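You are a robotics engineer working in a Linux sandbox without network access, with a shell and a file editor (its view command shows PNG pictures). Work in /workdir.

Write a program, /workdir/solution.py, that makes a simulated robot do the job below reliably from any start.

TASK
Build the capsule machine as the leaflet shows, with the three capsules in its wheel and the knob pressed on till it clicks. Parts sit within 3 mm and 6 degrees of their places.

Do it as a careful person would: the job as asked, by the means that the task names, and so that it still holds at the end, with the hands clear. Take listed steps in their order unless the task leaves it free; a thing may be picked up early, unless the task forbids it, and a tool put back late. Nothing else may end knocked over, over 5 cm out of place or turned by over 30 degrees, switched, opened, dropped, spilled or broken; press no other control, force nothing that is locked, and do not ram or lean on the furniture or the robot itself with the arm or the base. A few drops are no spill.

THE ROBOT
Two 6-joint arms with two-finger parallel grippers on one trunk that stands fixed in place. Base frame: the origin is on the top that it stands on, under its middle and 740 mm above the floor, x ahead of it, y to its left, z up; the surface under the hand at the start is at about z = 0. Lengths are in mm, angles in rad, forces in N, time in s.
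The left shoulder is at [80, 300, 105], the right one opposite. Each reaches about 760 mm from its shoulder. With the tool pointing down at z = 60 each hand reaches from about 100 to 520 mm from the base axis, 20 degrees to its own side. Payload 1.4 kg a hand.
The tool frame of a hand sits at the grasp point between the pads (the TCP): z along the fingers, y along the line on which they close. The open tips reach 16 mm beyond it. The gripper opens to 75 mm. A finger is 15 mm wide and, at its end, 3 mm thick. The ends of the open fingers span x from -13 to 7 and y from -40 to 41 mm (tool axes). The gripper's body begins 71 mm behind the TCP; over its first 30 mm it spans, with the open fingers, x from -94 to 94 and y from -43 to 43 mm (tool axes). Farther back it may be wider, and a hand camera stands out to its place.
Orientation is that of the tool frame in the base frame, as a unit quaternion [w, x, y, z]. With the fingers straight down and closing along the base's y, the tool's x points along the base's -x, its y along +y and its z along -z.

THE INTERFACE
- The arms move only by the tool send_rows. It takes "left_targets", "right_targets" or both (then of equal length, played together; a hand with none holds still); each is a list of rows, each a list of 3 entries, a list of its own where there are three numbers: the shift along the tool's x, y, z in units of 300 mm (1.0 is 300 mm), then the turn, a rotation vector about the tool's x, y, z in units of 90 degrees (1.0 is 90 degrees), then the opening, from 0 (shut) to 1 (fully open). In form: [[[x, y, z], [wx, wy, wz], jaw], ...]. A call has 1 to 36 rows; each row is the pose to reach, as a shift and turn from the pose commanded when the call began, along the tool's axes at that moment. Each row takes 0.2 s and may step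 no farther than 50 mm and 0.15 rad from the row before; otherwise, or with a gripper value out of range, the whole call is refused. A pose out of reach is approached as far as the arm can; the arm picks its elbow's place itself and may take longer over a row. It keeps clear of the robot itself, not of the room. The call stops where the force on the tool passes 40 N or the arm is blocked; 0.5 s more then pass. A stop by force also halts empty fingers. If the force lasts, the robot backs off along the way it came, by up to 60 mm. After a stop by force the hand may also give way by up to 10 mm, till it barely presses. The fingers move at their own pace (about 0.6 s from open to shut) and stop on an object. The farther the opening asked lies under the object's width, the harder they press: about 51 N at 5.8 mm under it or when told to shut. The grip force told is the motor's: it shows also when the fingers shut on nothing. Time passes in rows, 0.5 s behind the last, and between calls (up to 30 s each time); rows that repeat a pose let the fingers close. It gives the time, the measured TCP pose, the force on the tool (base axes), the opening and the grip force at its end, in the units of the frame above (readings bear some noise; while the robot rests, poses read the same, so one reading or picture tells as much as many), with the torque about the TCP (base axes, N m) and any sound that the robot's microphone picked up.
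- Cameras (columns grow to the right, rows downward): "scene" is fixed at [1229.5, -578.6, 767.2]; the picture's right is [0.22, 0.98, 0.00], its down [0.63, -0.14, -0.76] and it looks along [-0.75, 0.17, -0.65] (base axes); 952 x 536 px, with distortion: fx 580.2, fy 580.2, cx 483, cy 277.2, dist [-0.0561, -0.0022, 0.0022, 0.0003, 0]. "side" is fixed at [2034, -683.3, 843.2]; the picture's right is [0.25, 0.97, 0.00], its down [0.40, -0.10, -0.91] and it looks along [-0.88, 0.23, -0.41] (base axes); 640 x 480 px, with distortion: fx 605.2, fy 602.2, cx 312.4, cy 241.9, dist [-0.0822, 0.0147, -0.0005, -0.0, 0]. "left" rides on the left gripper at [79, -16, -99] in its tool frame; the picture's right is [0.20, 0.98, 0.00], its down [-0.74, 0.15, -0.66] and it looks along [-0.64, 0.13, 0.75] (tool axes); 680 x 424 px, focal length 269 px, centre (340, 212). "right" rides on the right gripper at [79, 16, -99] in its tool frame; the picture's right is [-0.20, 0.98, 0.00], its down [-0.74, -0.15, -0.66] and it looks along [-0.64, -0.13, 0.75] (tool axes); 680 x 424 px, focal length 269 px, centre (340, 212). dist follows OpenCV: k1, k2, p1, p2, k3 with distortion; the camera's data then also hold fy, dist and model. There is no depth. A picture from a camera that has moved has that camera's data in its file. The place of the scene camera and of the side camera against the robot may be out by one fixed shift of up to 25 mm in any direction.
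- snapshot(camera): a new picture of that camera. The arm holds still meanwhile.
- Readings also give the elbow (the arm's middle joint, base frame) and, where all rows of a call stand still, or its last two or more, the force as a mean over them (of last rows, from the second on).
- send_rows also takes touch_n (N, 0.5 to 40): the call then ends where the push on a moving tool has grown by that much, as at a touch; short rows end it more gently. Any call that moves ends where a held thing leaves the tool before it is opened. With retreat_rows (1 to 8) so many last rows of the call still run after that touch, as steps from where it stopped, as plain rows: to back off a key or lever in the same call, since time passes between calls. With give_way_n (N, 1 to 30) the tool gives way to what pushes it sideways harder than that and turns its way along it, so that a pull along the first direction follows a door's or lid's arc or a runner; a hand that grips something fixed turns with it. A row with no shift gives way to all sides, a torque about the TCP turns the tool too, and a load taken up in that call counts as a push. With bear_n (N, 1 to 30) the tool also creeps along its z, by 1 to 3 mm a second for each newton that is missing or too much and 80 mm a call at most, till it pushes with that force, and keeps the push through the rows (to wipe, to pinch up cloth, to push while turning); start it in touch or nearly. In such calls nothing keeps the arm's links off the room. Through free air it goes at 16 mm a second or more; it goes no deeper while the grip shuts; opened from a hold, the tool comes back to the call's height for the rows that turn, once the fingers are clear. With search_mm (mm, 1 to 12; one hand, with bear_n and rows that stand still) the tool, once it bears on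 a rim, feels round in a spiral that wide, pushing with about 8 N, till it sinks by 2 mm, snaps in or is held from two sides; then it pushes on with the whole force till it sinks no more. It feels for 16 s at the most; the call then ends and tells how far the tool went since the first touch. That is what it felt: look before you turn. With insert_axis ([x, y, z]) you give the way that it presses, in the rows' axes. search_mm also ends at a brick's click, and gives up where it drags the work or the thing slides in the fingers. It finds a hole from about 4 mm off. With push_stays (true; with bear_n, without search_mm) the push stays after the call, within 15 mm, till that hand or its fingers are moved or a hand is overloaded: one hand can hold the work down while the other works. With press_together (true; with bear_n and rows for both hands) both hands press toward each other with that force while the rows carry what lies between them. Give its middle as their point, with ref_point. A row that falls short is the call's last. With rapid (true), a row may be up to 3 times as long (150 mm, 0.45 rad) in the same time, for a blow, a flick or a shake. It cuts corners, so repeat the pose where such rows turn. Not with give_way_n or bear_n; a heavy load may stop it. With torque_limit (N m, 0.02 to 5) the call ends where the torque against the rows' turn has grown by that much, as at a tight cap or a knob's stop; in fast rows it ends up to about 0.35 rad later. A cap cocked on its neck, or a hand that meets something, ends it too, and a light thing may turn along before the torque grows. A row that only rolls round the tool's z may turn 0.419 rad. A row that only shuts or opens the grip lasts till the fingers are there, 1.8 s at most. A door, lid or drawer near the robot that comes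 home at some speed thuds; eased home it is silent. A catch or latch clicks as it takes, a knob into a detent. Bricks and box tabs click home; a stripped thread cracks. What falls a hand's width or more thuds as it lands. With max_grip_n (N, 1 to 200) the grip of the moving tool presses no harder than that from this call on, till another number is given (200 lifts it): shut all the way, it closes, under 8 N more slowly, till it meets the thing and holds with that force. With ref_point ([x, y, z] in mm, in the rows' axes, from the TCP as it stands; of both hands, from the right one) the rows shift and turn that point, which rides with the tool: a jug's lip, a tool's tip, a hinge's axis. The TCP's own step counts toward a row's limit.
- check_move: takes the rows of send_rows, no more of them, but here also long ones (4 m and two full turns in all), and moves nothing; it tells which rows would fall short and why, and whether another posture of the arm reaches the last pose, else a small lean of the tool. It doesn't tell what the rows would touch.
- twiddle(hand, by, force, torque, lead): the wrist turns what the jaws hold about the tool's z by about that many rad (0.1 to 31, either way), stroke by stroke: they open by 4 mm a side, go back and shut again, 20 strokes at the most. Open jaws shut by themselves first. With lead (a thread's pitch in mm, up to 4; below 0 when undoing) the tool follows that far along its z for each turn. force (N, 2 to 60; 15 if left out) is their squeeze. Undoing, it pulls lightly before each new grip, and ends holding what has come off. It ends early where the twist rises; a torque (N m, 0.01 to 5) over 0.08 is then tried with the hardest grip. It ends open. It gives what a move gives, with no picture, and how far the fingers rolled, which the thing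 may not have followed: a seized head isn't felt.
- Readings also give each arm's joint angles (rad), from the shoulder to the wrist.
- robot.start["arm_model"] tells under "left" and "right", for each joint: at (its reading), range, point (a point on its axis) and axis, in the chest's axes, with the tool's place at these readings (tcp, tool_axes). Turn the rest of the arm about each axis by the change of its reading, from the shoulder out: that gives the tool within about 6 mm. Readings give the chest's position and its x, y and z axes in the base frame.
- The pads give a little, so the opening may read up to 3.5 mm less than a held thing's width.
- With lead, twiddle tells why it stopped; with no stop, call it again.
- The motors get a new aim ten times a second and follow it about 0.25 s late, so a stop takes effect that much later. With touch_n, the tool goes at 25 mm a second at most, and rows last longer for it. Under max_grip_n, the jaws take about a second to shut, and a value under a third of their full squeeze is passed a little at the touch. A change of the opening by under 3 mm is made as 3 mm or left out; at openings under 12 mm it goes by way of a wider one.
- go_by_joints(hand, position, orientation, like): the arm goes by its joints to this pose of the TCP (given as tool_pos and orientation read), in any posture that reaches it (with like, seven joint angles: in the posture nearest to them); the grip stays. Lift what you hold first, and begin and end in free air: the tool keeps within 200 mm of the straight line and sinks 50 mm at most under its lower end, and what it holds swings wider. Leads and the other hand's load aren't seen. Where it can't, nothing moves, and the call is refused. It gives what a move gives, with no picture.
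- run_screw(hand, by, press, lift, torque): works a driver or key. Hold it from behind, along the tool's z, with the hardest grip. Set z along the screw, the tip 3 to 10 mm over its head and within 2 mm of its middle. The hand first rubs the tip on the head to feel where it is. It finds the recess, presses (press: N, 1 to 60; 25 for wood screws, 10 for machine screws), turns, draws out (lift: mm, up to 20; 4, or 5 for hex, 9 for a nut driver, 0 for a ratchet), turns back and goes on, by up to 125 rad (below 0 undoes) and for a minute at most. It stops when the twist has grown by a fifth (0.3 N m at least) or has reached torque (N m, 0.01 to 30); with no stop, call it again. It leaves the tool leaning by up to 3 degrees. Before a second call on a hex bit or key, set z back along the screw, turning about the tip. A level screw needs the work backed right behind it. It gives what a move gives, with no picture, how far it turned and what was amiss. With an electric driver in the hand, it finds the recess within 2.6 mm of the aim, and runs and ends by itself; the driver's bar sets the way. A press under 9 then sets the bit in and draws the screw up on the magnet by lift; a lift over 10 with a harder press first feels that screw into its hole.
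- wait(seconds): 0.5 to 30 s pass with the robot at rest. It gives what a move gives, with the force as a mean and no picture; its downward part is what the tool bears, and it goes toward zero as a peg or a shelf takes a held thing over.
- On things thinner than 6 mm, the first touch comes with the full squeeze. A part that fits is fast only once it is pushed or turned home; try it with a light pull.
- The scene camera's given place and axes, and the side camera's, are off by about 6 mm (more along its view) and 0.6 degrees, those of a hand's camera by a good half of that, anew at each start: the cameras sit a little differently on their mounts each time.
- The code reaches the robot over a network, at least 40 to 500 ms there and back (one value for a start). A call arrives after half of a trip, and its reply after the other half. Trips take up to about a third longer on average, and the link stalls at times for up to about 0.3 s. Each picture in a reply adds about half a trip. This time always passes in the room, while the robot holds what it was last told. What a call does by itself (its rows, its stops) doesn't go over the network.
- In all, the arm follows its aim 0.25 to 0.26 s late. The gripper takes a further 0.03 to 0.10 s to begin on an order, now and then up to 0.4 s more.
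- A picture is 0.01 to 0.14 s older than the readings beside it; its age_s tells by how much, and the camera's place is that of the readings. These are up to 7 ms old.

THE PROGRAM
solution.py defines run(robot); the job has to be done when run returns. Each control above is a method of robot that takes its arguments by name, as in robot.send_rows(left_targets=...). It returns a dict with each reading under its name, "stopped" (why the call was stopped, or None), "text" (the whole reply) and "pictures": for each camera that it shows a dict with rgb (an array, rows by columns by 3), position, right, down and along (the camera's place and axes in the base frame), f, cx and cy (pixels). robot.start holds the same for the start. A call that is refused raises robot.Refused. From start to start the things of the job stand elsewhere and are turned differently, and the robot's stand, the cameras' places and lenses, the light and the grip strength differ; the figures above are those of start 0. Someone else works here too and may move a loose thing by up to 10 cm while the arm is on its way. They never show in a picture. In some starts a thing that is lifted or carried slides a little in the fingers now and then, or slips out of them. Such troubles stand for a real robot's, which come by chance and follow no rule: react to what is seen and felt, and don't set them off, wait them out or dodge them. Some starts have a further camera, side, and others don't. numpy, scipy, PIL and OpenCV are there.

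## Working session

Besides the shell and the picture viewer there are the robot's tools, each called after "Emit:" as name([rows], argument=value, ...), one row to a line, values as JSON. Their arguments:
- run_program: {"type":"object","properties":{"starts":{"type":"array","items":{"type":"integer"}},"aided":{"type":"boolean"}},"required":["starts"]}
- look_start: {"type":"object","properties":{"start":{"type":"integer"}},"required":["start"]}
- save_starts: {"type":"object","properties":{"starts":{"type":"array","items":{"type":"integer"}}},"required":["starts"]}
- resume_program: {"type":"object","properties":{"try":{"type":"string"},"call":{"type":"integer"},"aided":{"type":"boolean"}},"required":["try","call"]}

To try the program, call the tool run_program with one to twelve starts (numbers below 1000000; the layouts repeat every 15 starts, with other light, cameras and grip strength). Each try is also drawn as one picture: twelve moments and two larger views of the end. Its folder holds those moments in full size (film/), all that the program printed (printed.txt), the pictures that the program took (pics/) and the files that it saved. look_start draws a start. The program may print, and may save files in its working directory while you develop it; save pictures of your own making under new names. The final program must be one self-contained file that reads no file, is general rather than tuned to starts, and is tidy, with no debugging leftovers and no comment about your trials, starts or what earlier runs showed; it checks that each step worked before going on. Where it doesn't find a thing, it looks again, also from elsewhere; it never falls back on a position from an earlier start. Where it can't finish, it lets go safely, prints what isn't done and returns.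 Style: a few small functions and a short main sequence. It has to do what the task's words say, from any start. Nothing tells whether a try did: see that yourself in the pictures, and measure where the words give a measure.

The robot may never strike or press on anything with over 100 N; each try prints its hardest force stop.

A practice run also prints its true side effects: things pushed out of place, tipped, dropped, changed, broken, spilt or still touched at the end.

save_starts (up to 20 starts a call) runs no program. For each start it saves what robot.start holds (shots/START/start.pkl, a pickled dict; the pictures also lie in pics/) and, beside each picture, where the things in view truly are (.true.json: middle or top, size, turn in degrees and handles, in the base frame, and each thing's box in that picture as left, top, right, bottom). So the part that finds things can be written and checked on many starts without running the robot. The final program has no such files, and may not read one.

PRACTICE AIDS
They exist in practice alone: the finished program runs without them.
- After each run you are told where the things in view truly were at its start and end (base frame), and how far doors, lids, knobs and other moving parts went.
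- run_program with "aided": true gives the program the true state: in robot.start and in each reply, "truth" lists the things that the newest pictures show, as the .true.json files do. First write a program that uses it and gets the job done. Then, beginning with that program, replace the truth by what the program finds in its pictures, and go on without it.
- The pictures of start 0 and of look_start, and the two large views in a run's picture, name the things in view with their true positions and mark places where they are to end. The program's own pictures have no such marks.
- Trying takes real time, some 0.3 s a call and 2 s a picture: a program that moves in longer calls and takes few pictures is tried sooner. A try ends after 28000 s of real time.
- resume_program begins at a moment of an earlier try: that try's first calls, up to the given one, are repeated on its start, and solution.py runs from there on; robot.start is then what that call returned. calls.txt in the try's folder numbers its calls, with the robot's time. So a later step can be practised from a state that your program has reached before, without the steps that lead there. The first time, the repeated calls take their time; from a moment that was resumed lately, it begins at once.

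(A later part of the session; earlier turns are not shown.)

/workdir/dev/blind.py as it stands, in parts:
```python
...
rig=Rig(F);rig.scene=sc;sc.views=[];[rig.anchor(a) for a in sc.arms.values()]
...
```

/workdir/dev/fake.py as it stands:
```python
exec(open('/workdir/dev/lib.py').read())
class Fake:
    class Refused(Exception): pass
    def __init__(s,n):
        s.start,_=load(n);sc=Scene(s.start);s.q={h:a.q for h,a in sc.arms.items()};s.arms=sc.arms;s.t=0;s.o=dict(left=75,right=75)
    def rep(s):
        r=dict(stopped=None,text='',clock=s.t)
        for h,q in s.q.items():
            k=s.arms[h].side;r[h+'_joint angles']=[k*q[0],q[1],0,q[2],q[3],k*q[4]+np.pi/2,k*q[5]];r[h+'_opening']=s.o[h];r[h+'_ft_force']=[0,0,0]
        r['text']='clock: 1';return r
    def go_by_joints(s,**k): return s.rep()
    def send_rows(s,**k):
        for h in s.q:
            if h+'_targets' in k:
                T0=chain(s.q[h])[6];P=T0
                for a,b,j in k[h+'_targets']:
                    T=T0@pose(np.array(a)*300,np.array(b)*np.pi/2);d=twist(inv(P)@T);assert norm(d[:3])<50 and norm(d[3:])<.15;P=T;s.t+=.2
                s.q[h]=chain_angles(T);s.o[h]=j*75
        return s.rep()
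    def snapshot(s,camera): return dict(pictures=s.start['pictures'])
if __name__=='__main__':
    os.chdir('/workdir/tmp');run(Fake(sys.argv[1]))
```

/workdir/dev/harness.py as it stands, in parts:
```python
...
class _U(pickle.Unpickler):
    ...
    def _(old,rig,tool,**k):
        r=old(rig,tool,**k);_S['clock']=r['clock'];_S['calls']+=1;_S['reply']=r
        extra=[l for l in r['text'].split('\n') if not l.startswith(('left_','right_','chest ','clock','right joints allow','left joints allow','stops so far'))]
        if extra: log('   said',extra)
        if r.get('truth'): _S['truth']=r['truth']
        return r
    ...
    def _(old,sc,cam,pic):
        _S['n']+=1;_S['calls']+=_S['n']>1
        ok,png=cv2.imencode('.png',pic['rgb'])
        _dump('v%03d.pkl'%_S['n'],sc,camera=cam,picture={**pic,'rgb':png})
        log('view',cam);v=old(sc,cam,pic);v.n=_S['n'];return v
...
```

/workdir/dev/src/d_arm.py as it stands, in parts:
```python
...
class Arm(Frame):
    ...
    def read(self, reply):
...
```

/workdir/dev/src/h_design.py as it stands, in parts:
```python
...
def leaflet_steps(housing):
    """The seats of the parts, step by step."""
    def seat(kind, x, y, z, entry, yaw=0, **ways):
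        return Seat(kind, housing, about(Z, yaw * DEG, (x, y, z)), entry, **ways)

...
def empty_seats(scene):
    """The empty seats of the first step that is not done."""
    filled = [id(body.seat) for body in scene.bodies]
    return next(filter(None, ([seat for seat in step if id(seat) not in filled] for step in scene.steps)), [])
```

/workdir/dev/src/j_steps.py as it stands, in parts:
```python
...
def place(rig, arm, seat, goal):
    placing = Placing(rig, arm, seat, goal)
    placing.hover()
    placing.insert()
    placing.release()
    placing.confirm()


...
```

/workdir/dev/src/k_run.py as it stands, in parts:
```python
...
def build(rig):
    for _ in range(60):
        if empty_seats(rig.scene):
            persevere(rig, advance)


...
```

```bash
cd /workdir && cat dev/harness.py && cat dev/blind_hooks.py && cat dev/bl.sh && cat dev/build.sh && wc -l dev/src/*
```

```text
# ======== dev harness
import pickle,time,os,sys,io,traceback,resource
np.set_printoptions(precision=2,suppress=True,linewidth=200)
_IDS={id(s):k for k,s in list(SHAPES.items())+list(enumerate(FINGERS))}
class _P(pickle.Pickler):
    def persistent_id(self,o):
        if isinstance(o,Shape): return ('shape',_IDS[id(o)])
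        if isinstance(o,View): return ('view',0)
        if isinstance(o,type) and o.__name__ in ('Scene','Belief','Frame','Body','Arm','Seat','Plan','Pinch'): return ('cls',o.__name__)
class _U(pickle.Unpickler):
    def persistent_load(self,p):
        return (SHAPES[p[1]] if isinstance(p[1],str) else FINGERS[p[1]]) if p[0]=='shape' else globals()[p[1]] if p[0]=='cls' else None
def _dump(name,sc,**k):
    with open(name,'wb') as f: _P(f).dump(dict(scene=sc,frames=[v.frame for v in sc.views],rng=RANDOM.bit_generator.state,**k))
def _load(name):
    d=_U(open(name,'rb')).load();sc=d['scene'];sc.spare+=d['frames'];sc.views=[];[b.__dict__.setdefault('free',np.array([1]*3+[b.kind!='capsule']*2+[b.kind not in('capsule','knob')])) for b in sc.bodies];sc.foreseen=[];[(b.__dict__.setdefault('fetches',0),b.__dict__.setdefault('fallen',False),b.__dict__.setdefault('tried',[]),b.__dict__.setdefault('lost_at',None)) for b in sc.bodies];sc.__dict__.setdefault('levels',{c:[] for c in sc.cameras});RANDOM.bit_generator.state=d['rng'];return d
_S=dict(n=0,clock=0,calls=0,t0=time.process_time())
def log(*a): print('[%3d c%3d t%4.0f cpu%3.0f]'%(_S['n'],_S['calls'],_S['clock'],time.process_time()-_S['t0']),*a,file=open('log.txt','a'))
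def _name(sc,b): return b.kind+(str(sc.all(b.kind).index(b)) if COUNTS.get(b.kind,1)>1 else '')
def _v(t): return ' '.join('%.1f'%x for x in np.r_[t[:3],t[3:]/DEG])
def _wrap(owner,name):
    def deco(f):
        old=owner[name] if isinstance(owner,dict) else getattr(owner,name)
        def new(*a,**k): return f(old,*a,**k)
        if isinstance(owner,dict): owner[name]=new
        else: setattr(owner,name,new)
    return deco
_NAME={'machine housing':'housing','capsule ramp':'ramp','catch cup':'cup','deck plate':'deck','dosing wheel':'wheel','prize capsule':'capsule','grooved post':'post','window pane':'pane'}
def _true(p):
    tr=_S.pop('truth',None)
    if not tr or p.seat.frame is not p.rig.scene.housing: return ''
    P=[(_NAME.get(t['name'],t['name']),about(Z,t.get('yaw',0)*DEG,[*t['centre'][:2],t['foot_top_z'][0]])) for t in (tr['things'] if isinstance(tr,dict) else tr) if 'centre' in t]
    for n,T in P:
        if n=='housing': _S['H']=T@pose((0,30,0))
    c=[twist(inv(p.goal)@inv(_S['H'])@T) for n,T in P if n==p.body.kind and 'H' in _S]
    if not c: return ''
    e=min(c,key=lambda e:norm(e[:3]));per=PERIOD.get(p.body.kind,360) or 360
    return 'TRUE %.1f %.1f %.1f yaw %.1f'%(*e[:3],(e[5]/DEG+per/2)%per-per/2)
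def _install():
    @_wrap(Rig,'call')
    def _(old,rig,tool,**k):
        r=old(rig,tool,**k);_S['clock']=r['clock'];_S['calls']+=1;_S['reply']=r
        extra=[l for l in r['text'].split('\n') if not l.startswith(('left_','right_','chest ','clock','right joints allow','left joints allow','stops so far'))]
        if extra: log('   said',extra)
        if r.get('truth'): _S['truth']=r['truth']
        return r
    @_wrap(Scene,'new_view')
    def _(old,sc,cam,pic):
        _S['n']+=1;_S['calls']+=_S['n']>1
        ok,png=cv2.imencode('.png',pic['rgb'])
        _dump('v%03d.pkl'%_S['n'],sc,camera=cam,picture={**pic,'rgb':png})
        log('view',cam);v=old(sc,cam,pic);v.n=_S['n'];return v
    @_wrap(Scene,'fit')
    def _(old,sc,view,body,*a,**k):
        before=body.seen_from(view.frame);r=old(sc,view,body,*a,**k);m=_S['m']
        log('   fit v%d'%view.n,_name(sc,body),r,'q%.2f n%d s%.1f |'%(m.quality,m.count,getattr(m,'surprise',0)),_v(twist(inv(before)@body.seen_from(view.frame))));return r
    @_wrap(Match,'__init__')
    def _(old,m,*a,**k): old(m,*a,**k);_S['m']=m
    @_wrap(Scene,'fit_fingers')
    def _(old,sc,view,arm):
        b=arm.fingers[0].seen_from(arm.eye);old(sc,view,arm);m=_S['m'];log('   fingers q%.2f n%d |'%(m.quality,m.count),_v(twist(inv(b)@arm.fingers[0].seen_from(arm.eye))))
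    @_wrap(Scene,'find')
    def _(old,sc,body,views):
        r=old(sc,body,views);log('find',_name(sc,body),r,_v(twist(body.world)) if r else '');return r
    @_wrap(Rig,'follow')
    def _(old,rig,arm,path,*a,**k):
        t=old(rig,arm,path,*a,**k);A,B=arm.links(path[-1])[6],arm.tool.world
        log('   move',arm.hand[0],'%.0f'%norm(arm.links(path[0])[6][:3,3]-A[:3,3]),'to',A[:3,3].round(),'miss',(B-A)[:3,3].round(1),((arm.q-path[-1])/DEG).round(1),'F',np.round(_S['reply'][arm.hand+'_ft_force']),'open',arm.opening);return t
    @_wrap(Rig,'play')
    def _(old,rig,arm,commands,*a,**k):
        q0,c0=arm.q,arm.command
        try: return old(rig,arm,commands,*a,**k)
        finally: _S['last']='F%s dq%s'%(arm.force.round(),((arm.q-np.atleast_2d(commands)[-1])/DEG).round(1));open('plays.txt','a').write(' '.join('%.3f'%x for x in np.r_[_S['calls'],arm.side,bool(arm.held),np.r_[q0,c0,arm.q,arm.command]/DEG])+'\n')
    @_wrap(Trouble,'__init__')
    def _(old,t,*a): old(t,*a);log('TROUBLE',*a,*([_S.get('last')] if 'held up' in a[0] else []))
    @_wrap(globals(),'plan_move')
    def _(old,sc,bodies,seats):
        p=old(sc,bodies,seats);log('PLAN',_name(sc,p.body),p.arm.hand,'merit %.0f'%p.merit,'tilt %.0f'%(np.arccos(-p.grip[2,2])/DEG),'grip',p.grip[:3,3].round(),'to',getattr(p.seat.frame,'kind','table'),_v(twist(p.goal)));return p
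    @_wrap(globals(),'advance')
    def _(old,rig,steps):
        _dump('c%03d.pkl'%_S['calls'],rig.scene,S={k:_S[k] for k in('n','calls','clock')});log('ADVANCE',empty_seats(rig.scene,steps)[0].kind);return old(rig,steps)
    @_wrap(globals(),'plan_rake')
    def _(old,sc,arm,w,c):
        p=old(sc,arm,w,c);R=lambda T:norm(T[:2,3]-[60,-300]);log('RAKEPLAN',_name(sc,c),'r %.0f'%R(c.world),p and 'merit %.0f tilt %.0f z %.0f from %s to %s r %.0f'%(p.merit,np.arccos(-p.grip[2,2])/DEG,p.grip[2,3],p.goal[0][:2,3].round(),p.goal[-1][:2,3].round(),R(p.goal[-1]@inv(p.goal[0])@c.world)));return p
    @_wrap(globals(),'grasp')
    def _(old,rig,arm,body,grip):
        a=twist(inv(grip)@arm.tool.seen_from(body));old(rig,arm,body,grip);log('GRASP off',_v(a),'->',_v(twist(inv(grip)@inv(body.local))),'open',arm.opening,_S['reply'][arm.hand+'_finger_force'])
    for nm in ('watch','sink','release','press'):
        @_wrap(Placing,nm)
        def _(old,p,*a,nm=nm):
            try: return old(p,*a)
            finally: log(' '+nm.upper(),p.body.kind,_v(p.offset()),'| m%.0f'%p.mouth,_true(p) if nm!='sink' else '')
    @_wrap(Rig,'look')
    def _(old,rig,*a,**k):
        R=rig.robot
        class W:
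            def snapshot(s,**kk):
                r=R.snapshot(**kk)
                if r.get('truth'): _S['truth']=r['truth']
                return r
        rig.robot=W()
        try: return old(rig,*a,**k)
        finally: rig.robot=R
    'Fake' in globals() or exec(open('/workdir/dev/hooks.py').read(),globals())
_run=run
def run(robot):
    _install()
    try: globals().get('dev_run',_run)(robot)
    except Exception: log(traceback.format_exc())
    log('END rss',resource.getrusage(resource.RUSAGE_SELF).ru_maxrss//1024)
def _resume(robot,name):
    d=_load('/workdir/runs/%s.pkl'%name);_S.update(d.get('S',{}));rig=Rig.__new__(Rig);rig.robot,rig.scene,rig.clicks=robot,d['scene'],0;_S['reply']=robot.start
    for b in rig.scene.bodies:
        if b.kind in SHAPES: b.shape=SHAPES[b.kind]
    for a in rig.scene.arms.values(): a.__dict__.setdefault('extra',np.zeros(6))
    steps=leaflet_steps(rig.scene.housing)
    for b in rig.scene.bodies:
        if b.seat: b.seat=min([s for st in steps for s in st if s.kind==b.kind],key=lambda s:norm(s.place[:2,3]-b.seat.place[:2,3]))
    return rig,steps
@_wrap(Placing,'press')
def _(old,p): return True
def blind_run(rig):
    build(rig,leaflet_steps(rig.scene.housing)[:int(os.environ.get('N',9))])
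cd /workdir; for n in "$@"; do echo $n; done | xargs -P2 -I{} timeout 500 python dev/blind.py {}
for n in "$@"; do echo "== $n"; grep -h "RAKEPLAN\|TROUBLE\|END\|Error${P:+\|$P}" tmp/b$n/log.txt | grep -v "no place to look"| sed -E 's/^\[[^]]*cpu *([0-9]+)\]//; s/ +/ /g' | cut -c1-110| uniq | head -12; done
cd /workdir; cat dev/src/*.py > solution.py; [ "$1" = final ] || cat dev/harness.py >> solution.py; python -c "import ast;ast.parse(open('/workdir/solution.py').read())"; wc -l solution.py
    97 dev/src/a_math.py
   167 dev/src/b_shapes.py
   111 dev/src/c_belief.py
   184 dev/src/d_arm.py
   279 dev/src/e_vision.py
   283 dev/src/f_scene.py
   324 dev/src/g_plan.py
    25 dev/src/h_design.py
   178 dev/src/i_motion.py
   298 dev/src/j_steps.py
   103 dev/src/k_run.py
  2049 total
```

```bash
cd /workdir && cat dev/src/k_run.py && cat dev/hooks.py
```

```text
# ---------------------------------------------------------------- the job

def take_stock(rig):
    """Check in the fixed camera that the loose things are where they were; find what is missing."""
    scene = rig.scene
    view = rig.look('scene')
    for body in scene.known():
        if body.parent is None and body.kind not in ('mast', 'rack', 'post'):
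            scene.follow_up(view, body)
    if not all(body.known for body in scene.bodies):
        look_round(rig, 1)


def recover(rig):
    """Lift both hands clear after a mishap."""
    for arm in rig.scene.arms.values():
        rig.rise(arm, 30)
        rig.lift_clear(arm)
    for arm in rig.scene.arms.values():
        if not arm.held:
            with contextlib.suppress(Trouble):
                rig.park(arm)


def out_of_reach(scene):
    """The things that have to be raked nearer, the farthest first, then those that may lie in their way."""
    loose = [b for b in scene.all('capsule') + scene.all('lid') if b.parent is None and b.fetches < 3]
    loose.sort(key=lambda b: -norm(b.seen_from(scene.arms['right'].foot)[:2, 3]))
    far = [b for b in loose if awkward(scene, b)]
    return far and far + [b for b in loose if b not in far and b.fetches < 1]


def fetch(rig):
    """Make one move toward raking a thing into reach with the wheel; tell whether there was one."""
    arm, wheel = rig.scene.arms['right'], rig.scene.all('wheel')[0]
    for body in out_of_reach(rig.scene):
        if plan := plan_rake(rig.scene, arm, wheel, body):
            body.fetches += 1 if arm.held else 0.4
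            rake(rig, arm, body, plan.goal) if arm.held else pick(rig, arm, wheel, plan.grip)
            return True
    return False


def advance(rig):
    """Make one move toward the finished machine."""
    scene = rig.scene
    take_stock(rig)
    seats, wheel = empty_seats(scene), scene.all('wheel')[0]
    kind, idle = seats[0].kind, not any(arm.held for arm in scene.arms.values())
    if kind == 'capsule' and len(seats) == 3 and idle and wheel.fetches < 2 and out_of_reach(scene):
        wheel.seat, wheel.fetches = None, wheel.fetches + 1
    elif not (kind == 'wheel' and fetch(rig)):
        plan = plan_move(scene, [b for b in scene.all(kind) if not b.seat], seats)
        if not plan.arm.held:
            pick(rig, plan.arm, plan.body, plan.grip)
        place(rig, plan.arm, plan.seat, plan.goal)


def persevere(rig, task, *arguments):
    """Do a task, and begin it again after each mishap."""
    for _ in range(5):
        with contextlib.suppress(Trouble):
            return task(rig, *arguments)
        with contextlib.suppress(Trouble):
            recover(rig)
    return task(rig, *arguments)


def build(rig):
    for _ in range(60):
        if empty_seats(rig.scene):
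            persevere(rig, advance)


def let_go(rig, arm):
    """Set down whatever a hand still holds, and withdraw it."""
    if arm.held:
        grip = inv(arm.held.local)[None]
        plans = [best_plan(arm, arm.held, spot, grip, np.zeros(1), puts(rig.scene, arm, arm.held, spot, grip))
                 for spot in free_spots(rig.scene, arm.held)]
        plan = max(plans, key=lambda p: p.merit, default=None)
        if plan is None or not np.isfinite(plan.merit):
            raise Trouble(f'no place to set the {arm.held.kind} down')
        place(rig, arm, plan.seat, plan.goal)
    rig.park(arm)


def run(robot):
    rig = Rig(robot)
    try:
        persevere(rig, survey)
        build(rig)
    except Trouble as trouble:
        print('Stopped:', trouble)
    for arm in rig.scene.arms.values():
        try:
            persevere(rig, let_go, arm)
        except Trouble as trouble:
            print(f'The {arm.hand} hand is not clear:', trouble)
    missing = [body.kind for body in rig.scene.bodies if body.kind in PINCHES and not body.seat]
    print('Not in place: ' + ', '.join(missing) if missing else 'The capsule machine is built.')
```

```bash
cd /workdir && cat dev/src/h_design.py && grep -n "steps" dev/src/*.py dev/*.py | grep -v "^dev/src/h_design" | cut -c1-170 | head -40
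```

```text
# ---------------------------------------------------------------- the machine

def leaflet_steps(housing):
    """The seats of the parts, step by step."""
    def seat(kind, x, y, z, entry, yaw=0, **ways):
        return Seat(kind, housing, about(Z, yaw * DEG, (x, y, z)), entry, **ways)

    sides = [(0, -PEG, 0), (PEG, 0, 90), (0, PEG, 0), (-PEG, 0, 90)]
    return [[seat('cup', 0, -107, TRAY_TOP, 7, detour=-12)],
            [seat('ramp', 0, -44.7, FLOOR_TOP, 14, detour=13)],
            [seat('deck', 0, 0, WALL_TOP, PEG_TOP - WALL_TOP)],
            [seat('wheel', 0, 0, DECK_TOP, 20)],
            [seat('capsule', x * POCKET, y * POCKET, DECK_TOP, 21, drops=(20, 30, 40)) for x, y in ((0, 1), (-1, 0), (1, 0))],
            [seat('post', a * PEG, b * PEG, DECK_TOP, PEG_TOP - DECK_TOP) for a, b in CORNERS],
            [seat('pane', x, y, DECK_TOP, 84, yaw, drops=(0, 14, 28), leans=(0, 9, -9, 16, -16)) for x, y, yaw in sides],
            [seat('lid', 0, 0, POST_TOP, 34)],
            [seat('knob', 0, 0, POST_TOP + 20, 19)]]


def empty_seats(scene):
    """The empty seats of the first step that is not done."""
    filled = [id(body.seat) for body in scene.bodies]
    return next(filter(None, ([seat for seat in step if id(seat) not in filled] for step in scene.steps)), [])
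dev/src/a_math.py:94:        steps = RANDOM.normal(size=(size,) + guesses.shape[1:]) * sigma * scale
dev/src/a_math.py:95:        fresh = guesses[RANDOM.choice(best, size)] + steps * (RANDOM.random(steps.shape) < 0.6)
dev/src/b_shapes.py:148:    steps = [box(-214, 214, 152 * k, 300 - 135 * k, 0, 264 * k + 22) for k in np.arange(12) / 12]
dev/src/b_shapes.py:149:    return Shape(('snow', face), obstacle=steps)
dev/src/f_scene.py:55:        self.table, self.steps = Frame(belief), leaflet_steps(self.housing)
dev/src/f_scene.py:76:        """Shapes and poses of the things, with the parts of the foreseen steps in their seats."""
dev/src/g_plan.py:281:    """Whether a loose thing will be hard to take once the steps before its own are done."""
dev/src/g_plan.py:282:    scene.foreseen = list(itertools.takewhile(lambda seat: seat.kind != body.kind, itertools.chain(*scene.steps)))
dev/src/j_steps.py:211:        """Go down in steps till the thing is home or bears on something."""
dev/blind_hooks.py:4:    build(rig,leaflet_steps(rig.scene.housing)[:int(os.environ.get('N',9))])
dev/harness.py:82:    def _(old,rig,steps):
dev/harness.py:83:        _dump('c%03d.pkl'%_S['calls'],rig.scene,S={k:_S[k] for k in('n','calls','clock')});log('ADVANCE',empty_seats(rig.scene,steps)[0].kind);return ol
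dev/harness.py:118:    steps=leaflet_steps(rig.scene.housing)
dev/harness.py:120:        if b.seat: b.seat=min([s for st in steps for s in st if s.kind==b.kind],key=lambda s:norm(s.place[:2,3]-b.seat.place[:2,3]))
dev/harness.py:121:    return rig,steps
dev/hmap.py:2:def worst(sc,steps,kinds):
dev/hmap.py:4:    for st in steps:
dev/hmap.py:7:        sc.foreseen=list(itertools.takewhile(lambda s:s.kind!=k,itertools.chain(*steps)));t,g=grips(k)
dev/hmap.py:13:    o=worst(sc,leaflet_steps(sc.housing),os.environ.get('K','pane').split());k=min(o,key=o.get)
dev/hooks_keep.py:11:def _(old,rig,steps):
dev/hooks_keep.py:15:    old(rig,steps[:4])
dev/refit.py:24:def tune(build,P,V,steps=(-1.2,-.6,0,.6,1.2),rounds=2,only=None):
dev/refit.py:27:            s=[score(build({**P,k:P[k]+d}),V) for d in steps];c=np.polyfit(steps,s,2);i=int(np.argmax(s))
dev/refit.py:28:            d=np.clip(-c[1]/2/c[0],steps[0],steps[-1]) if c[0]<0 else steps[i]
dev/t2.py:5:    for step in leaflet_steps(sc.housing):
```

```bash
cd /workdir && python - <<'E'
s=open('dev/harness.py').read()
s=s.replace("def _(old,rig,steps):","def _(old,rig):").replace("empty_seats(rig.scene,steps)[0].kind);return old(rig,steps)","empty_seats(rig.scene)[0].kind);return old(rig)")
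s=s.replace("""    steps=leaflet_steps(rig.scene.housing)
    for b in rig.scene.bodies:
        if b.seat: b.seat=min([s for st in steps for s in st if s.kind==b.kind],key=lambda s:norm(s.place[:2,3]-b.seat.place[:2,3]))
    return rig,steps""","""    steps=rig.scene.steps=leaflet_steps(rig.scene.housing)
    for b in rig.scene.bodies:
        if b.seat: b.seat=min([s for st in steps for s in st if s.kind==b.kind],key=lambda s:norm(s.place[:2,3]-b.seat.place[:2,3]))
    return rig""")
open('dev/harness.py','w').write(s)
s=open('dev/blind_hooks.py').read()
s=s.replace("    build(rig,leaflet_steps(rig.scene.housing)[:int(os.environ.get('N',9))])","    del rig.scene.steps[int(os.environ.get('N',9)):]\n    build(rig)")
open('dev/blind_hooks.py','w').write(s)
E
bash dev/build.sh && cat dev/blind.py | head -60
```

```text
2170 solution.py
exec(open('/workdir/dev/fake.py').read().split("if __name__")[0])
n=sys.argv[1];os.makedirs('/workdir/tmp/b'+n,exist_ok=True);os.chdir('/workdir/tmp/b'+n);open('log.txt','w')
st,tr,sc,v=fullscene(n);F=Fake(n)
_install()
rig=Rig(F);rig.scene=sc;sc.views=[];[rig.anchor(a) for a in sc.arms.values()]
_r=np.random.default_rng(int(n)+100*int(os.environ.get('E',0)))
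for a in sc.arms.values() if 'E' in os.environ else []: a.errors[0]=_r.normal(0,1.5*DEG,6);a.correct(np.zeros(18))
Arm.friction=lambda s,q:0*q
Rig.look=lambda s,c,skip=():None
Rig.sees=lambda s,c,*b:True
Scene.review=lambda s,v,b:True
Scene.follow_up=lambda s,v,b:None
Scene.fit=lambda s,v,b:True
_d0=_dump
def _dump(*a,**k): pass
_rep=F.rep
def rep():
    r=_rep()
    for h in F.q:
        r[h+'_finger_force']=0;r[h+'_ft_force']=[0,0,0]
        if F.o[h]<1: r[h+'_opening']=PINCHES[_S['kind']].width
    return r
F.rep=rep
@_wrap(globals(),'grasp')
def _(old,rig,arm,body,grip): _S['kind']=body.kind;old(rig,arm,body,grip)
@_wrap(Placing,'sink')
def _(old,p,*a):
    old(p,*a);p.rig.glide(p.arm,p.tool(0))
exec(open('/workdir/dev/blind_hooks.py').read())
try: blind_run(rig)
except Exception: log(traceback.format_exc())
_d0('c0.pkl',sc)
log('END',[b.kind for b in sc.bodies if b.kind in PINCHES and not b.seat])
```

```bash
cd /workdir && cat dev/src/j_steps.py
```

```text
# ---------------------------------------------------------------- finding

LOOKOUTS = [('right', 330, 130), ('right', 0, 150), ('right', -300, 30), ('left', -300, 200), ('left', -330, 40),
            ('left', -90, 220)]


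def find_seated(scene, body, views):
    """Look for a lost thing in the seats into which it may have fallen."""
    def support(seat):
        body.put(seat.frame, seat.place, np.zeros(6))
        body.loosen(scene.play(body) * 0.6)
        matches = [scene.match(view, body) for view in views]
        return sum(match.score - 0.5 for match in matches if match.count >= 20)

    seats = [seat for seat in empty_seats(scene) if seat.kind == body.kind]
    seat = max(seats + (free_spots(scene, body) if body.kind == 'pane' else []), key=support, default=None)
    if seat and support(seat) > 0.25:
        body.found = any([scene.fit(view, body) for view in views])
        if body.found and seat.frame is scene.housing and body.kind != 'knob' and seated(body, seat):
            body.seat = seat
    return body.found


def search(scene, views):
    """Look for everything that is missing; tell whether all is known."""
    fixed = [view for view in views if view.camera == 'scene']
    for kind in COUNTS:
        for body in scene.all(kind):
            if not (body.found or body.fallen and find_seated(scene, body, views)
                    or kind != 'pane' and scene.find(body, views)
                    or kind not in ('post', 'pane') and len(views) > 1 and scene.find(body, fixed)):
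                break
    return all(body.known for body in scene.bodies)


def blind_spot(views):
    """The place among the parts that the hands' cameras have seen least of."""
    spots = carry(TABLE, mesh(np.arange(-460, 500, 40), np.arange(-140, 320, 40), [60]))
    seen = sum((v.shows(carry(inv(v.frame.world), spots)) for v in views if v.camera != 'scene'), RANDOM.random(len(spots)))
    return spots[((cdist(spots, spots) < 110) @ 0.2 ** seen).argmax()]


def lookouts(scene):
    """Hands and points to look at: where things were lost, the whole table, then what was seen least."""
    def hand(target, turn):
        return 'left' if turn % 2 and norm(target - scene.arms['left'].foot.local[:3, 3]) < 550 else 'right'

    lost = [body.lost_at for body in scene.bodies if not body.found and body.lost_at is not None]
    yield from [(hand(target, k), target) for target in lost for k in range(3)]
    yield from [(side, carry(TABLE, np.array([x, y, 30]))[0]) for side, x, y in LOOKOUTS]
    for k in range(10):
        target = blind_spot(scene.views)
        yield hand(target, k), target


def look_round(rig, at_least):
    """Look at the table from one place after another till every thing is found."""
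    scene, views = rig.scene, []
    for k, (hand, target) in enumerate(lookouts(scene)):
        if k % len(LOOKOUTS) == 0:
            for arm in scene.arms.values() if k else []:
                rig.park(arm)
            views.append(rig.look('scene'))
        if k >= at_least and search(scene, views[-7:]):
            return
        arm, heading = scene.arms[hand], None if k < at_least else RANDOM.uniform(0, 7)
        rig.park(scene.other(arm))
        views.append(rig.look(rig.aim(arm, target, 260 + max(scene.unseen_height(), 120), 70, heading)))
    if not search(scene, views[-7:]):
        raise Trouble('not found: ' + ', '.join(b.kind for b in scene.bodies if not b.found))


def survey(rig):
    scene = rig.scene
    view = scene.new_view('scene', rig.robot.start['pictures']['scene'])
    for body in 3 * [scene.all(kind)[0] for kind in ('housing', 'deck', 'wheel', 'lid', 'leaflet')]:
        if not body.found:
            scene.find(body, [view])
    for arm in scene.arms.values():
        rig.follow(arm, np.linspace(arm.q, np.r_[arm.q[0], -0.45, 1, 1.3, arm.q[4:]], 30))
    look_round(rig, len(LOOKOUTS))


# ---------------------------------------------------------------- taking and placing

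def grasp(rig, arm, body, grip):
    """Shut the fingers on a thing; the pads centre it and square it."""
    pinch, wider = PINCHES[body.kind], bulge(body.kind, grip)
    rig.jaws(arm, 0, max_grip_n=pinch.force)
    if not -5 < arm.opening - pinch.width < 2.5 + wider:
        reading = arm.opening
        rig.jaws(arm, pinch.opening)
        raise Trouble(f'no grip on the {body.kind}: the fingers read {reading:.0f} mm')
    body.attach(arm.tool)
    body.loosen(body.free * spread(1, 1.5))
    arm.held, body.seat, body.tried = body, None, []
    across, pad = grip[:3, 1], carry(grip, pinch.pad * Z)[0]
    rows = np.array([np.r_[across, np.cross(pad, across)] / 0.5, np.r_[0, 0, 0, np.cross(Z, across)] / DEG,
                     np.r_[0, 0, 0, Z] / DEG * (pinch.yaws is not ALL_ROUND and wider < 1)])
    rig.scene.belief.observe(arm.tool, body, inv(grip), rows.T @ rows, np.zeros(6))


def pick(rig, arm, body, grip):
    """Come down on a thing under the hand's own camera, take it and lift it."""
    planned, height = body.world, stand_off(body.shape, body.world, grip)
    body.tried.append(planned @ grip)
    rig.park(rig.scene.other(arm))
    rig.jaws(arm, PINCHES[body.kind].opening)
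    rig.approach(arm, planned @ grip, height)
    for k, level in enumerate((height - 14, min(height / 3, 14), 0)):
        check = rig.scene.fit if k or body.parent else rig.scene.review
        if check(rig.look(arm.hand, [body]), body) is False:
            (body.parent if body.parent is rig.scene.rack else body).lose()
            raise Trouble(f'the {body.kind} is not where it was')
        turns = symmetries(body.kind)
        body.turn(turns[norm(twist(inv(planned) @ body.world @ turns)[:, 3:], axis=1).argmin()])
        if norm(twist(inv(planned) @ body.world) * body.free / spread(14, 12)) > 1:
            raise Trouble(f'the {body.kind} has moved')
        rig.settle(arm, up(level) @ body.world @ grip, 2 if level else 1.2)
    rig.sees(arm.hand, body)
    rig.settle(arm, body.world @ grip, 1.5)
    grasp(rig, arm, body, grip)
    rig.rise(arm, 45)
    body.loosen(body.free * spread(0.7, 1))
    rig.sees(arm.hand, body)


class Placing:
    """A held thing on its way down to a seat, watched by two cameras."""

    def __init__(self, rig, arm, seat, goal):
        self.rig, self.arm, self.body, self.seat, self.goal = rig, arm, arm.held, seat, goal
        self.drop, self.grip = goal[2, 3] - seat.place[2, 3], inv(arm.held.local)
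        self.mouth, self.aside = max(seat.entry - self.drop, 0), np.zeros(2)
        merits = entries(rig.scene, arm, arm.held, seat, (seat.frame.world @ goal @ self.grip)[None], self.drop)
        self.lean = seat.leans[merits.argmax()] * DEG * seat.place[:3, 0]
        self.cameras, self.watched, self.clicks = [arm.hand], [self.body], rig.clicks
        if seat.frame not in (rig.scene.housing, rig.scene.table):
            self.watched.insert(0, seat.frame)

    def station(self, height):
        """The thing's pose this far above its goal: wide of a wall beside the seat, and leaning till it is inside."""
        above = (height - self.mouth) / 30
        shift = np.r_[self.aside, height] + self.seat.detour * np.clip(above - 0.3, 0, 1) * Y
        return pose(self.goal[:3, 3] + shift, self.lean * np.clip(above + 1, 0, 1)) @ pose(-self.goal[:3, 3]) @ self.goal

    def tool(self, height):
        return self.seat.frame.world @ self.station(height) @ inv(self.body.local)

    def offset(self):
        """How the thing is shifted and turned from its way down, and its height, in the axes of what it goes on."""
        now = self.body.seen_from(self.seat.frame)
        height = now[2, 3] - self.goal[2, 3]
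        due = self.station(height)
        return (twist(inv(due) @ now).reshape(2, 3) @ due[:3, :3].T).ravel() + np.r_[height * Z, 0, 0, 0]

    def height(self):
        return self.offset()[2]

    def miss(self):
        """How far the thing's foot is from lying straight above its goal."""
        return norm(self.offset() * [1, 1, 0, 20, 20, self.body.shape.bounds.half[0] * self.body.free[5]])

    def watch(self):
        self.body.loosen(self.body.free * spread(0.3, 0.4))
        for camera in self.cameras:
            self.rig.sees(camera, *self.watched)
        if norm(twist(self.grip @ self.body.local)[3:5] * self.body.free[3]) > 14 * DEG:
            raise Trouble(f'the {self.body.kind} has swung in the fingers')

    def check_site(self):
        """Make sure that what the thing is to go on has not been moved meanwhile."""
        site = self.seat.frame
        if site is not self.rig.scene.table and not (far := self.rig.sees('scene', site)):
            if not (near := self.rig.sees(self.cameras[-1], site)) and False in (far, near):
                raise Trouble(f'the {site.kind} has moved')

    def hover(self):
        rig, scene = self.rig, self.rig.scene
        rig.approach(self.arm, up(-90) @ self.tool(90), self.mouth + 16)
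        if self.seat.frame in (scene.housing, scene.rack):
            self.check_site()
            target = carry(self.seat.frame.world @ self.goal, 0.7 * self.mouth * Z)[0]
            steep = self.body.kind in ('ramp', 'capsule')
            self.cameras.append(rig.aim(scene.other(self.arm), target, 210, 50 if steep else 25))
        elif self.body.kind == 'wheel':
            self.cameras.append('scene')
        self.check_site()
        self.body.loosen(self.body.free * spread(1, 1.5))

    def align(self):
        """Bring the thing just above the mouth of its seat."""
        for _ in range(4):
            self.watch()
            if self.miss() < 1.5 and self.height() < self.mouth + 11:
                break
            if self.height() > self.mouth + 24:
                self.rig.settle(self.arm, self.tool(self.height()), 1.2)
            self.rig.settle(self.arm, self.tool(self.mouth + 8), 1.2)
        for height in (5, 3, 1.5, 1.5, 1.5):
            if self.height() > self.mouth + 2.5 or self.miss() > 0.8:
                self.rig.glide(self.arm, self.tool(self.mouth + height))

    def lower(self, height, push=0):
        path = self.arm.solve(between(self.arm.tool.world, self.tool(height)))
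        self.rig.follow(self.arm, path, 5, False, push)

    def sink(self):
        """Go down in steps till the thing is home or bears on something."""
        height, push = self.height(), 0
        while height > (4 if self.drop else 0.3) and push < (3 if height < 2.5 else 9):
            self.lower(max(height - (5 if height > self.mouth - 5 else 12), -2), push)
            before, height = height, self.height()
            push += 2.5 * (before - height < 1.5)

    def press(self):
        """Push harder and harder, once more after the click; tell whether it came."""
        for push in range(8, 50, 3):
            clicked = self.rig.clicks > self.clicks
            self.lower(max(self.height() - 1, -3), push)
            if clicked or norm(self.arm.force) > 35:
                break
        return self.rig.clicks > self.clicks

    def insert(self):
        scene, felt = self.rig.scene, 0
        home = 12 if self.seat.frame is scene.table else 7 if self.drop else 4 if self.mouth > 40 else 1.8
        for k in range(6):
            self.align()
            self.sink()
            inside = self.height() < max(home + 1, min(self.mouth / 2, 13))
            felt += inside
            self.watch()
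            if self.body.kind == 'knob' and self.seat.frame is scene.housing:
                if self.height() < self.mouth - 6 and self.press():
                    return
            elif self.height() < home or felt == 2:
                return
            if not inside:
                self.aside = np.clip(0.3 * self.aside - 0.7 * self.offset()[:2] + RANDOM.normal(0, 0.3 * k, 2), -2.5, 2.5)
            self.rig.rise(self.arm, self.mouth + 9 - self.height())
        raise Trouble(f'the {self.body.kind} does not go in')

    def release(self):
        rig, arm, body, seat = self.rig, self.arm, self.body, self.seat
        rig.glide(arm, arm.tool.world, free=False)
        rig.jaws(arm, max(arm.opening, PINCHES[body.kind].width) + 11)
        arm.held, body.fallen = None, bool(self.goal[2, 2] < 0.5)
        if seat.frame is rig.scene.table:
            body.rest(body.world, 2, 2)
        else:
            body.put(seat.frame, up(-self.drop) @ self.goal, body.free * spread(0.5, 0.5))
        rig.rise(arm, stand_off(body.shape, body.world, arm.tool.seen_from(body)))

    def confirm(self):
        """See that the thing lies where it was put, if need be from new sides."""
        rig, body, seat, seen = self.rig, self.body, self.seat, False
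        others = (rig.aim(self.arm, body.world[:3, 3], 150 + body.shape.height, 60, heading) for heading in (0, 2, 4))
        for camera in itertools.chain(self.cameras, others):
            body.loosen(rig.scene.play(body) * (0.3 + self.drop / 40))
            if rig.sees(camera, body):
                seen = True
                if seat.frame is not rig.scene.housing:
                    return
                if body.kind == 'knob' or seated(body, seat):
                    body.seat = seat
                    return
        if not seen:
            body.lose()
        raise Trouble(f'the {body.kind} does not sit in its place')


def seated(body, seat):
    off = twist(inv(seat.place @ symmetries(body.kind)) @ body.local)
    lateral, vertical = dict(capsule=(19, 7), ramp=(2.6, 2.5)).get(body.kind, (5, 2.5))
    return ((norm(off[:, :2], axis=1) < lateral) & (off[:, 2] < vertical)
            & (norm((off * body.free)[:, 3:], axis=1) < 5 * DEG)).any()


def place(rig, arm, seat, goal):
    placing = Placing(rig, arm, seat, goal)
    placing.hover()
    placing.insert()
    placing.release()
    placing.confirm()


def rake(rig, arm, body, path):
    """Lower a pocket of the held wheel over a thing and draw it along the table."""
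    wheel, cover = arm.held, inv(body.world) @ path[0]
    placing = Placing(rig, arm, Seat('wheel', body, cover, body.shape.height - cover[2, 3]), cover)
    placing.hover()
    placing.insert()
    body.rest(path[-1] @ inv(cover), 6, 10)
    rig.follow(arm, arm.solve(path @ inv(wheel.local)), 8, free=False)
    rig.rise(arm, 80)
```

```bash
cd /workdir && time E=1 P="PLAN pane" bash dev/bl.sh 8 14 2 9
```

```text
== 8
 RAKEPLAN capsule2 r 676 merit 100 tilt 88 z 104 from [ 722. -508.] to [ 492. -419.] r 430
 RAKEPLAN capsule2 r 676 merit 83 tilt 88 z 102 from [ 722. -508.] to [ 492. -419.] r 430
 PLAN pane0 left merit 29 tilt 56 grip [-20. 0. 66.] to housing 0.0 68.0 94.0 0.0 0.0 0.0
 PLAN pane1 right merit 44 tilt 32 grip [20. 0. 66.] to housing 68.0 0.0 80.0 -0.0 -0.0 -90.0
 PLAN pane3 right merit 32 tilt 8 grip [40. 0. 66.] to rack 0.0 -75.0 10.0 0.0 0.0 0.0
 PLAN pane3 left merit 41 tilt 56 grip [ 0. 0. 66.] to housing 0.0 -68.0 94.0 0.0 0.0 0.0
 PLAN pane2 right merit 17 tilt 16 grip [ 0. 0. 42.] to housing -68.0 0.0 94.0 0.0 0.0 90.0
 END []
== 14
 RAKEPLAN capsule2 r 724 merit 75 tilt 88 z 104 from [ 738. -545.] to [ 512. -451.] r 480
 RAKEPLAN capsule2 r 724 merit 67 tilt 88 z 102 from [ 762. -569.] to [ 560. -387.] r 480
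 RAKEPLAN lid r 669 merit 74 tilt 88 z 102 from [ 724. -349.] to [ 608. -236.] r 555
 PLAN pane1 right merit 39 tilt 24 grip [-20. 0. 54.] to housing 68.0 0.0 80.0 0.0 0.0 90.0
 PLAN pane0 right merit 40 tilt 24 grip [-20. 0. 54.] to housing 0.0 -68.0 80.0 0.0 0.0 0.0
 PLAN pane2 right merit 42 tilt 32 grip [20. 0. 66.] to housing -68.0 0.0 80.0 -0.0 -0.0 -90.0
 PLAN pane3 right merit 47 tilt 32 grip [20. 0. 66.] to housing 0.0 68.0 80.0 0.0 0.0 180.0
 END []
== 2
 RAKEPLAN capsule1 r 754 merit 99 tilt 88 z 104 from [ 735. -588.] to [ 453. -538.] r 480
 RAKEPLAN capsule1 r 754 merit 82 tilt 88 z 101 from [ 735. -588.] to [ 453. -538.] r 480
 RAKEPLAN capsule2 r 711 merit 61 tilt 88 z 101 from [ 764. -364.] to [ 528. -389.] r 480
 RAKEPLAN capsule0 r 671 merit 78 tilt 88 z 101 from [ 724. -527.] to [ 577. -516.] r 530
 PLAN pane3 right merit 30 tilt 24 grip [-20. 0. 54.] to housing 0.0 68.0 80.0 0.0 0.0 0.0
 PLAN pane1 right merit 36 tilt 24 grip [-20. 0. 54.] to housing 0.0 -68.0 80.0 0.0 0.0 0.0
 PLAN pane2 right merit 40 tilt 32 grip [-20. 0. 66.] to housing 68.0 0.0 80.0 0.0 0.0 90.0
 PLAN pane0 right merit 40 tilt 32 grip [-20. 0. 66.] to housing -68.0 0.0 80.0 0.0 0.0 90.0
 END []
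== 9
 RAKEPLAN capsule2 r 707 merit 83 tilt 88 z 104 from [ 734. -390.] to [ 524. -414.] r 505
 RAKEPLAN capsule2 r 707 merit 64 tilt 88 z 102 from [ 734. -390.] to [ 524. -414.] r 505
 RAKEPLAN capsule1 r 690 merit 75 tilt 88 z 102 from [ 756. -495.] to [ 603. -527.] r 555
 TROUBLE no clear way for the right arm
 PLAN pane1 right merit 32 tilt 24 grip [-20. 0. 54.] to housing 0.0 -68.0 80.0 0.0 0.0 0.0
 PLAN pane3 right merit 37 tilt 24 grip [20. 0. 54.] to housing -68.0 0.0 80.0 -0.0 -0.0 -90.0
 PLAN pane2 right merit 40 tilt 32 grip [20. 0. 66.] to housing 0.0 68.0 80.0 0.0 0.0 180.0
 PLAN pane0 right merit 41 tilt 32 grip [20. 0. 66.] to housing 68.0 0.0 80.0 -0.0 -0.0 -90.0
 END []
real	3m15.945s
user	6m7.720s
sys	0m3.242s
```

```bash
cd /workdir && cat dev/tfirst.py | head -30; timeout 550 python dev/tfirst.py 2>&1 | tail -15 | cut -c1-200
```

```text
exec(open('/workdir/dev/lib.py').read())
def one(s):
    st,tr=load(s);sc=Scene(st);v=sc.new_view('scene',st['pictures']['scene'])
    B=[sc.all(k)[0] for k in ('housing','deck','wheel','lid','leaflet')]
    for b in 3*B:
        if not b.found: sc.find(b,[v])
    bad=[b.kind for b in B if not b.found]
    for b in B[:3]:
        e=twist(inv([T for n,T in tr if n==b.kind][0])@b.world)
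        if b.found and (norm(e[:2])>70 or b.kind!='wheel' and abs(e[5])>.2): bad.append('%s!%.0f/%.0f'%(b.kind,norm(e[:2]),e[5]/DEG))
    return '%s:%s'%(s,','.join(bad)) if bad else ''
import multiprocessing as mp
with mp.get_context('fork').Pool(2) as p: print(*filter(None,p.map(one,sys.argv[1:] or sorted(os.listdir('shots'),key=int),1)))
1:deck 12:leaflet 62:deck 70:deck 124:deck 128:housing
```

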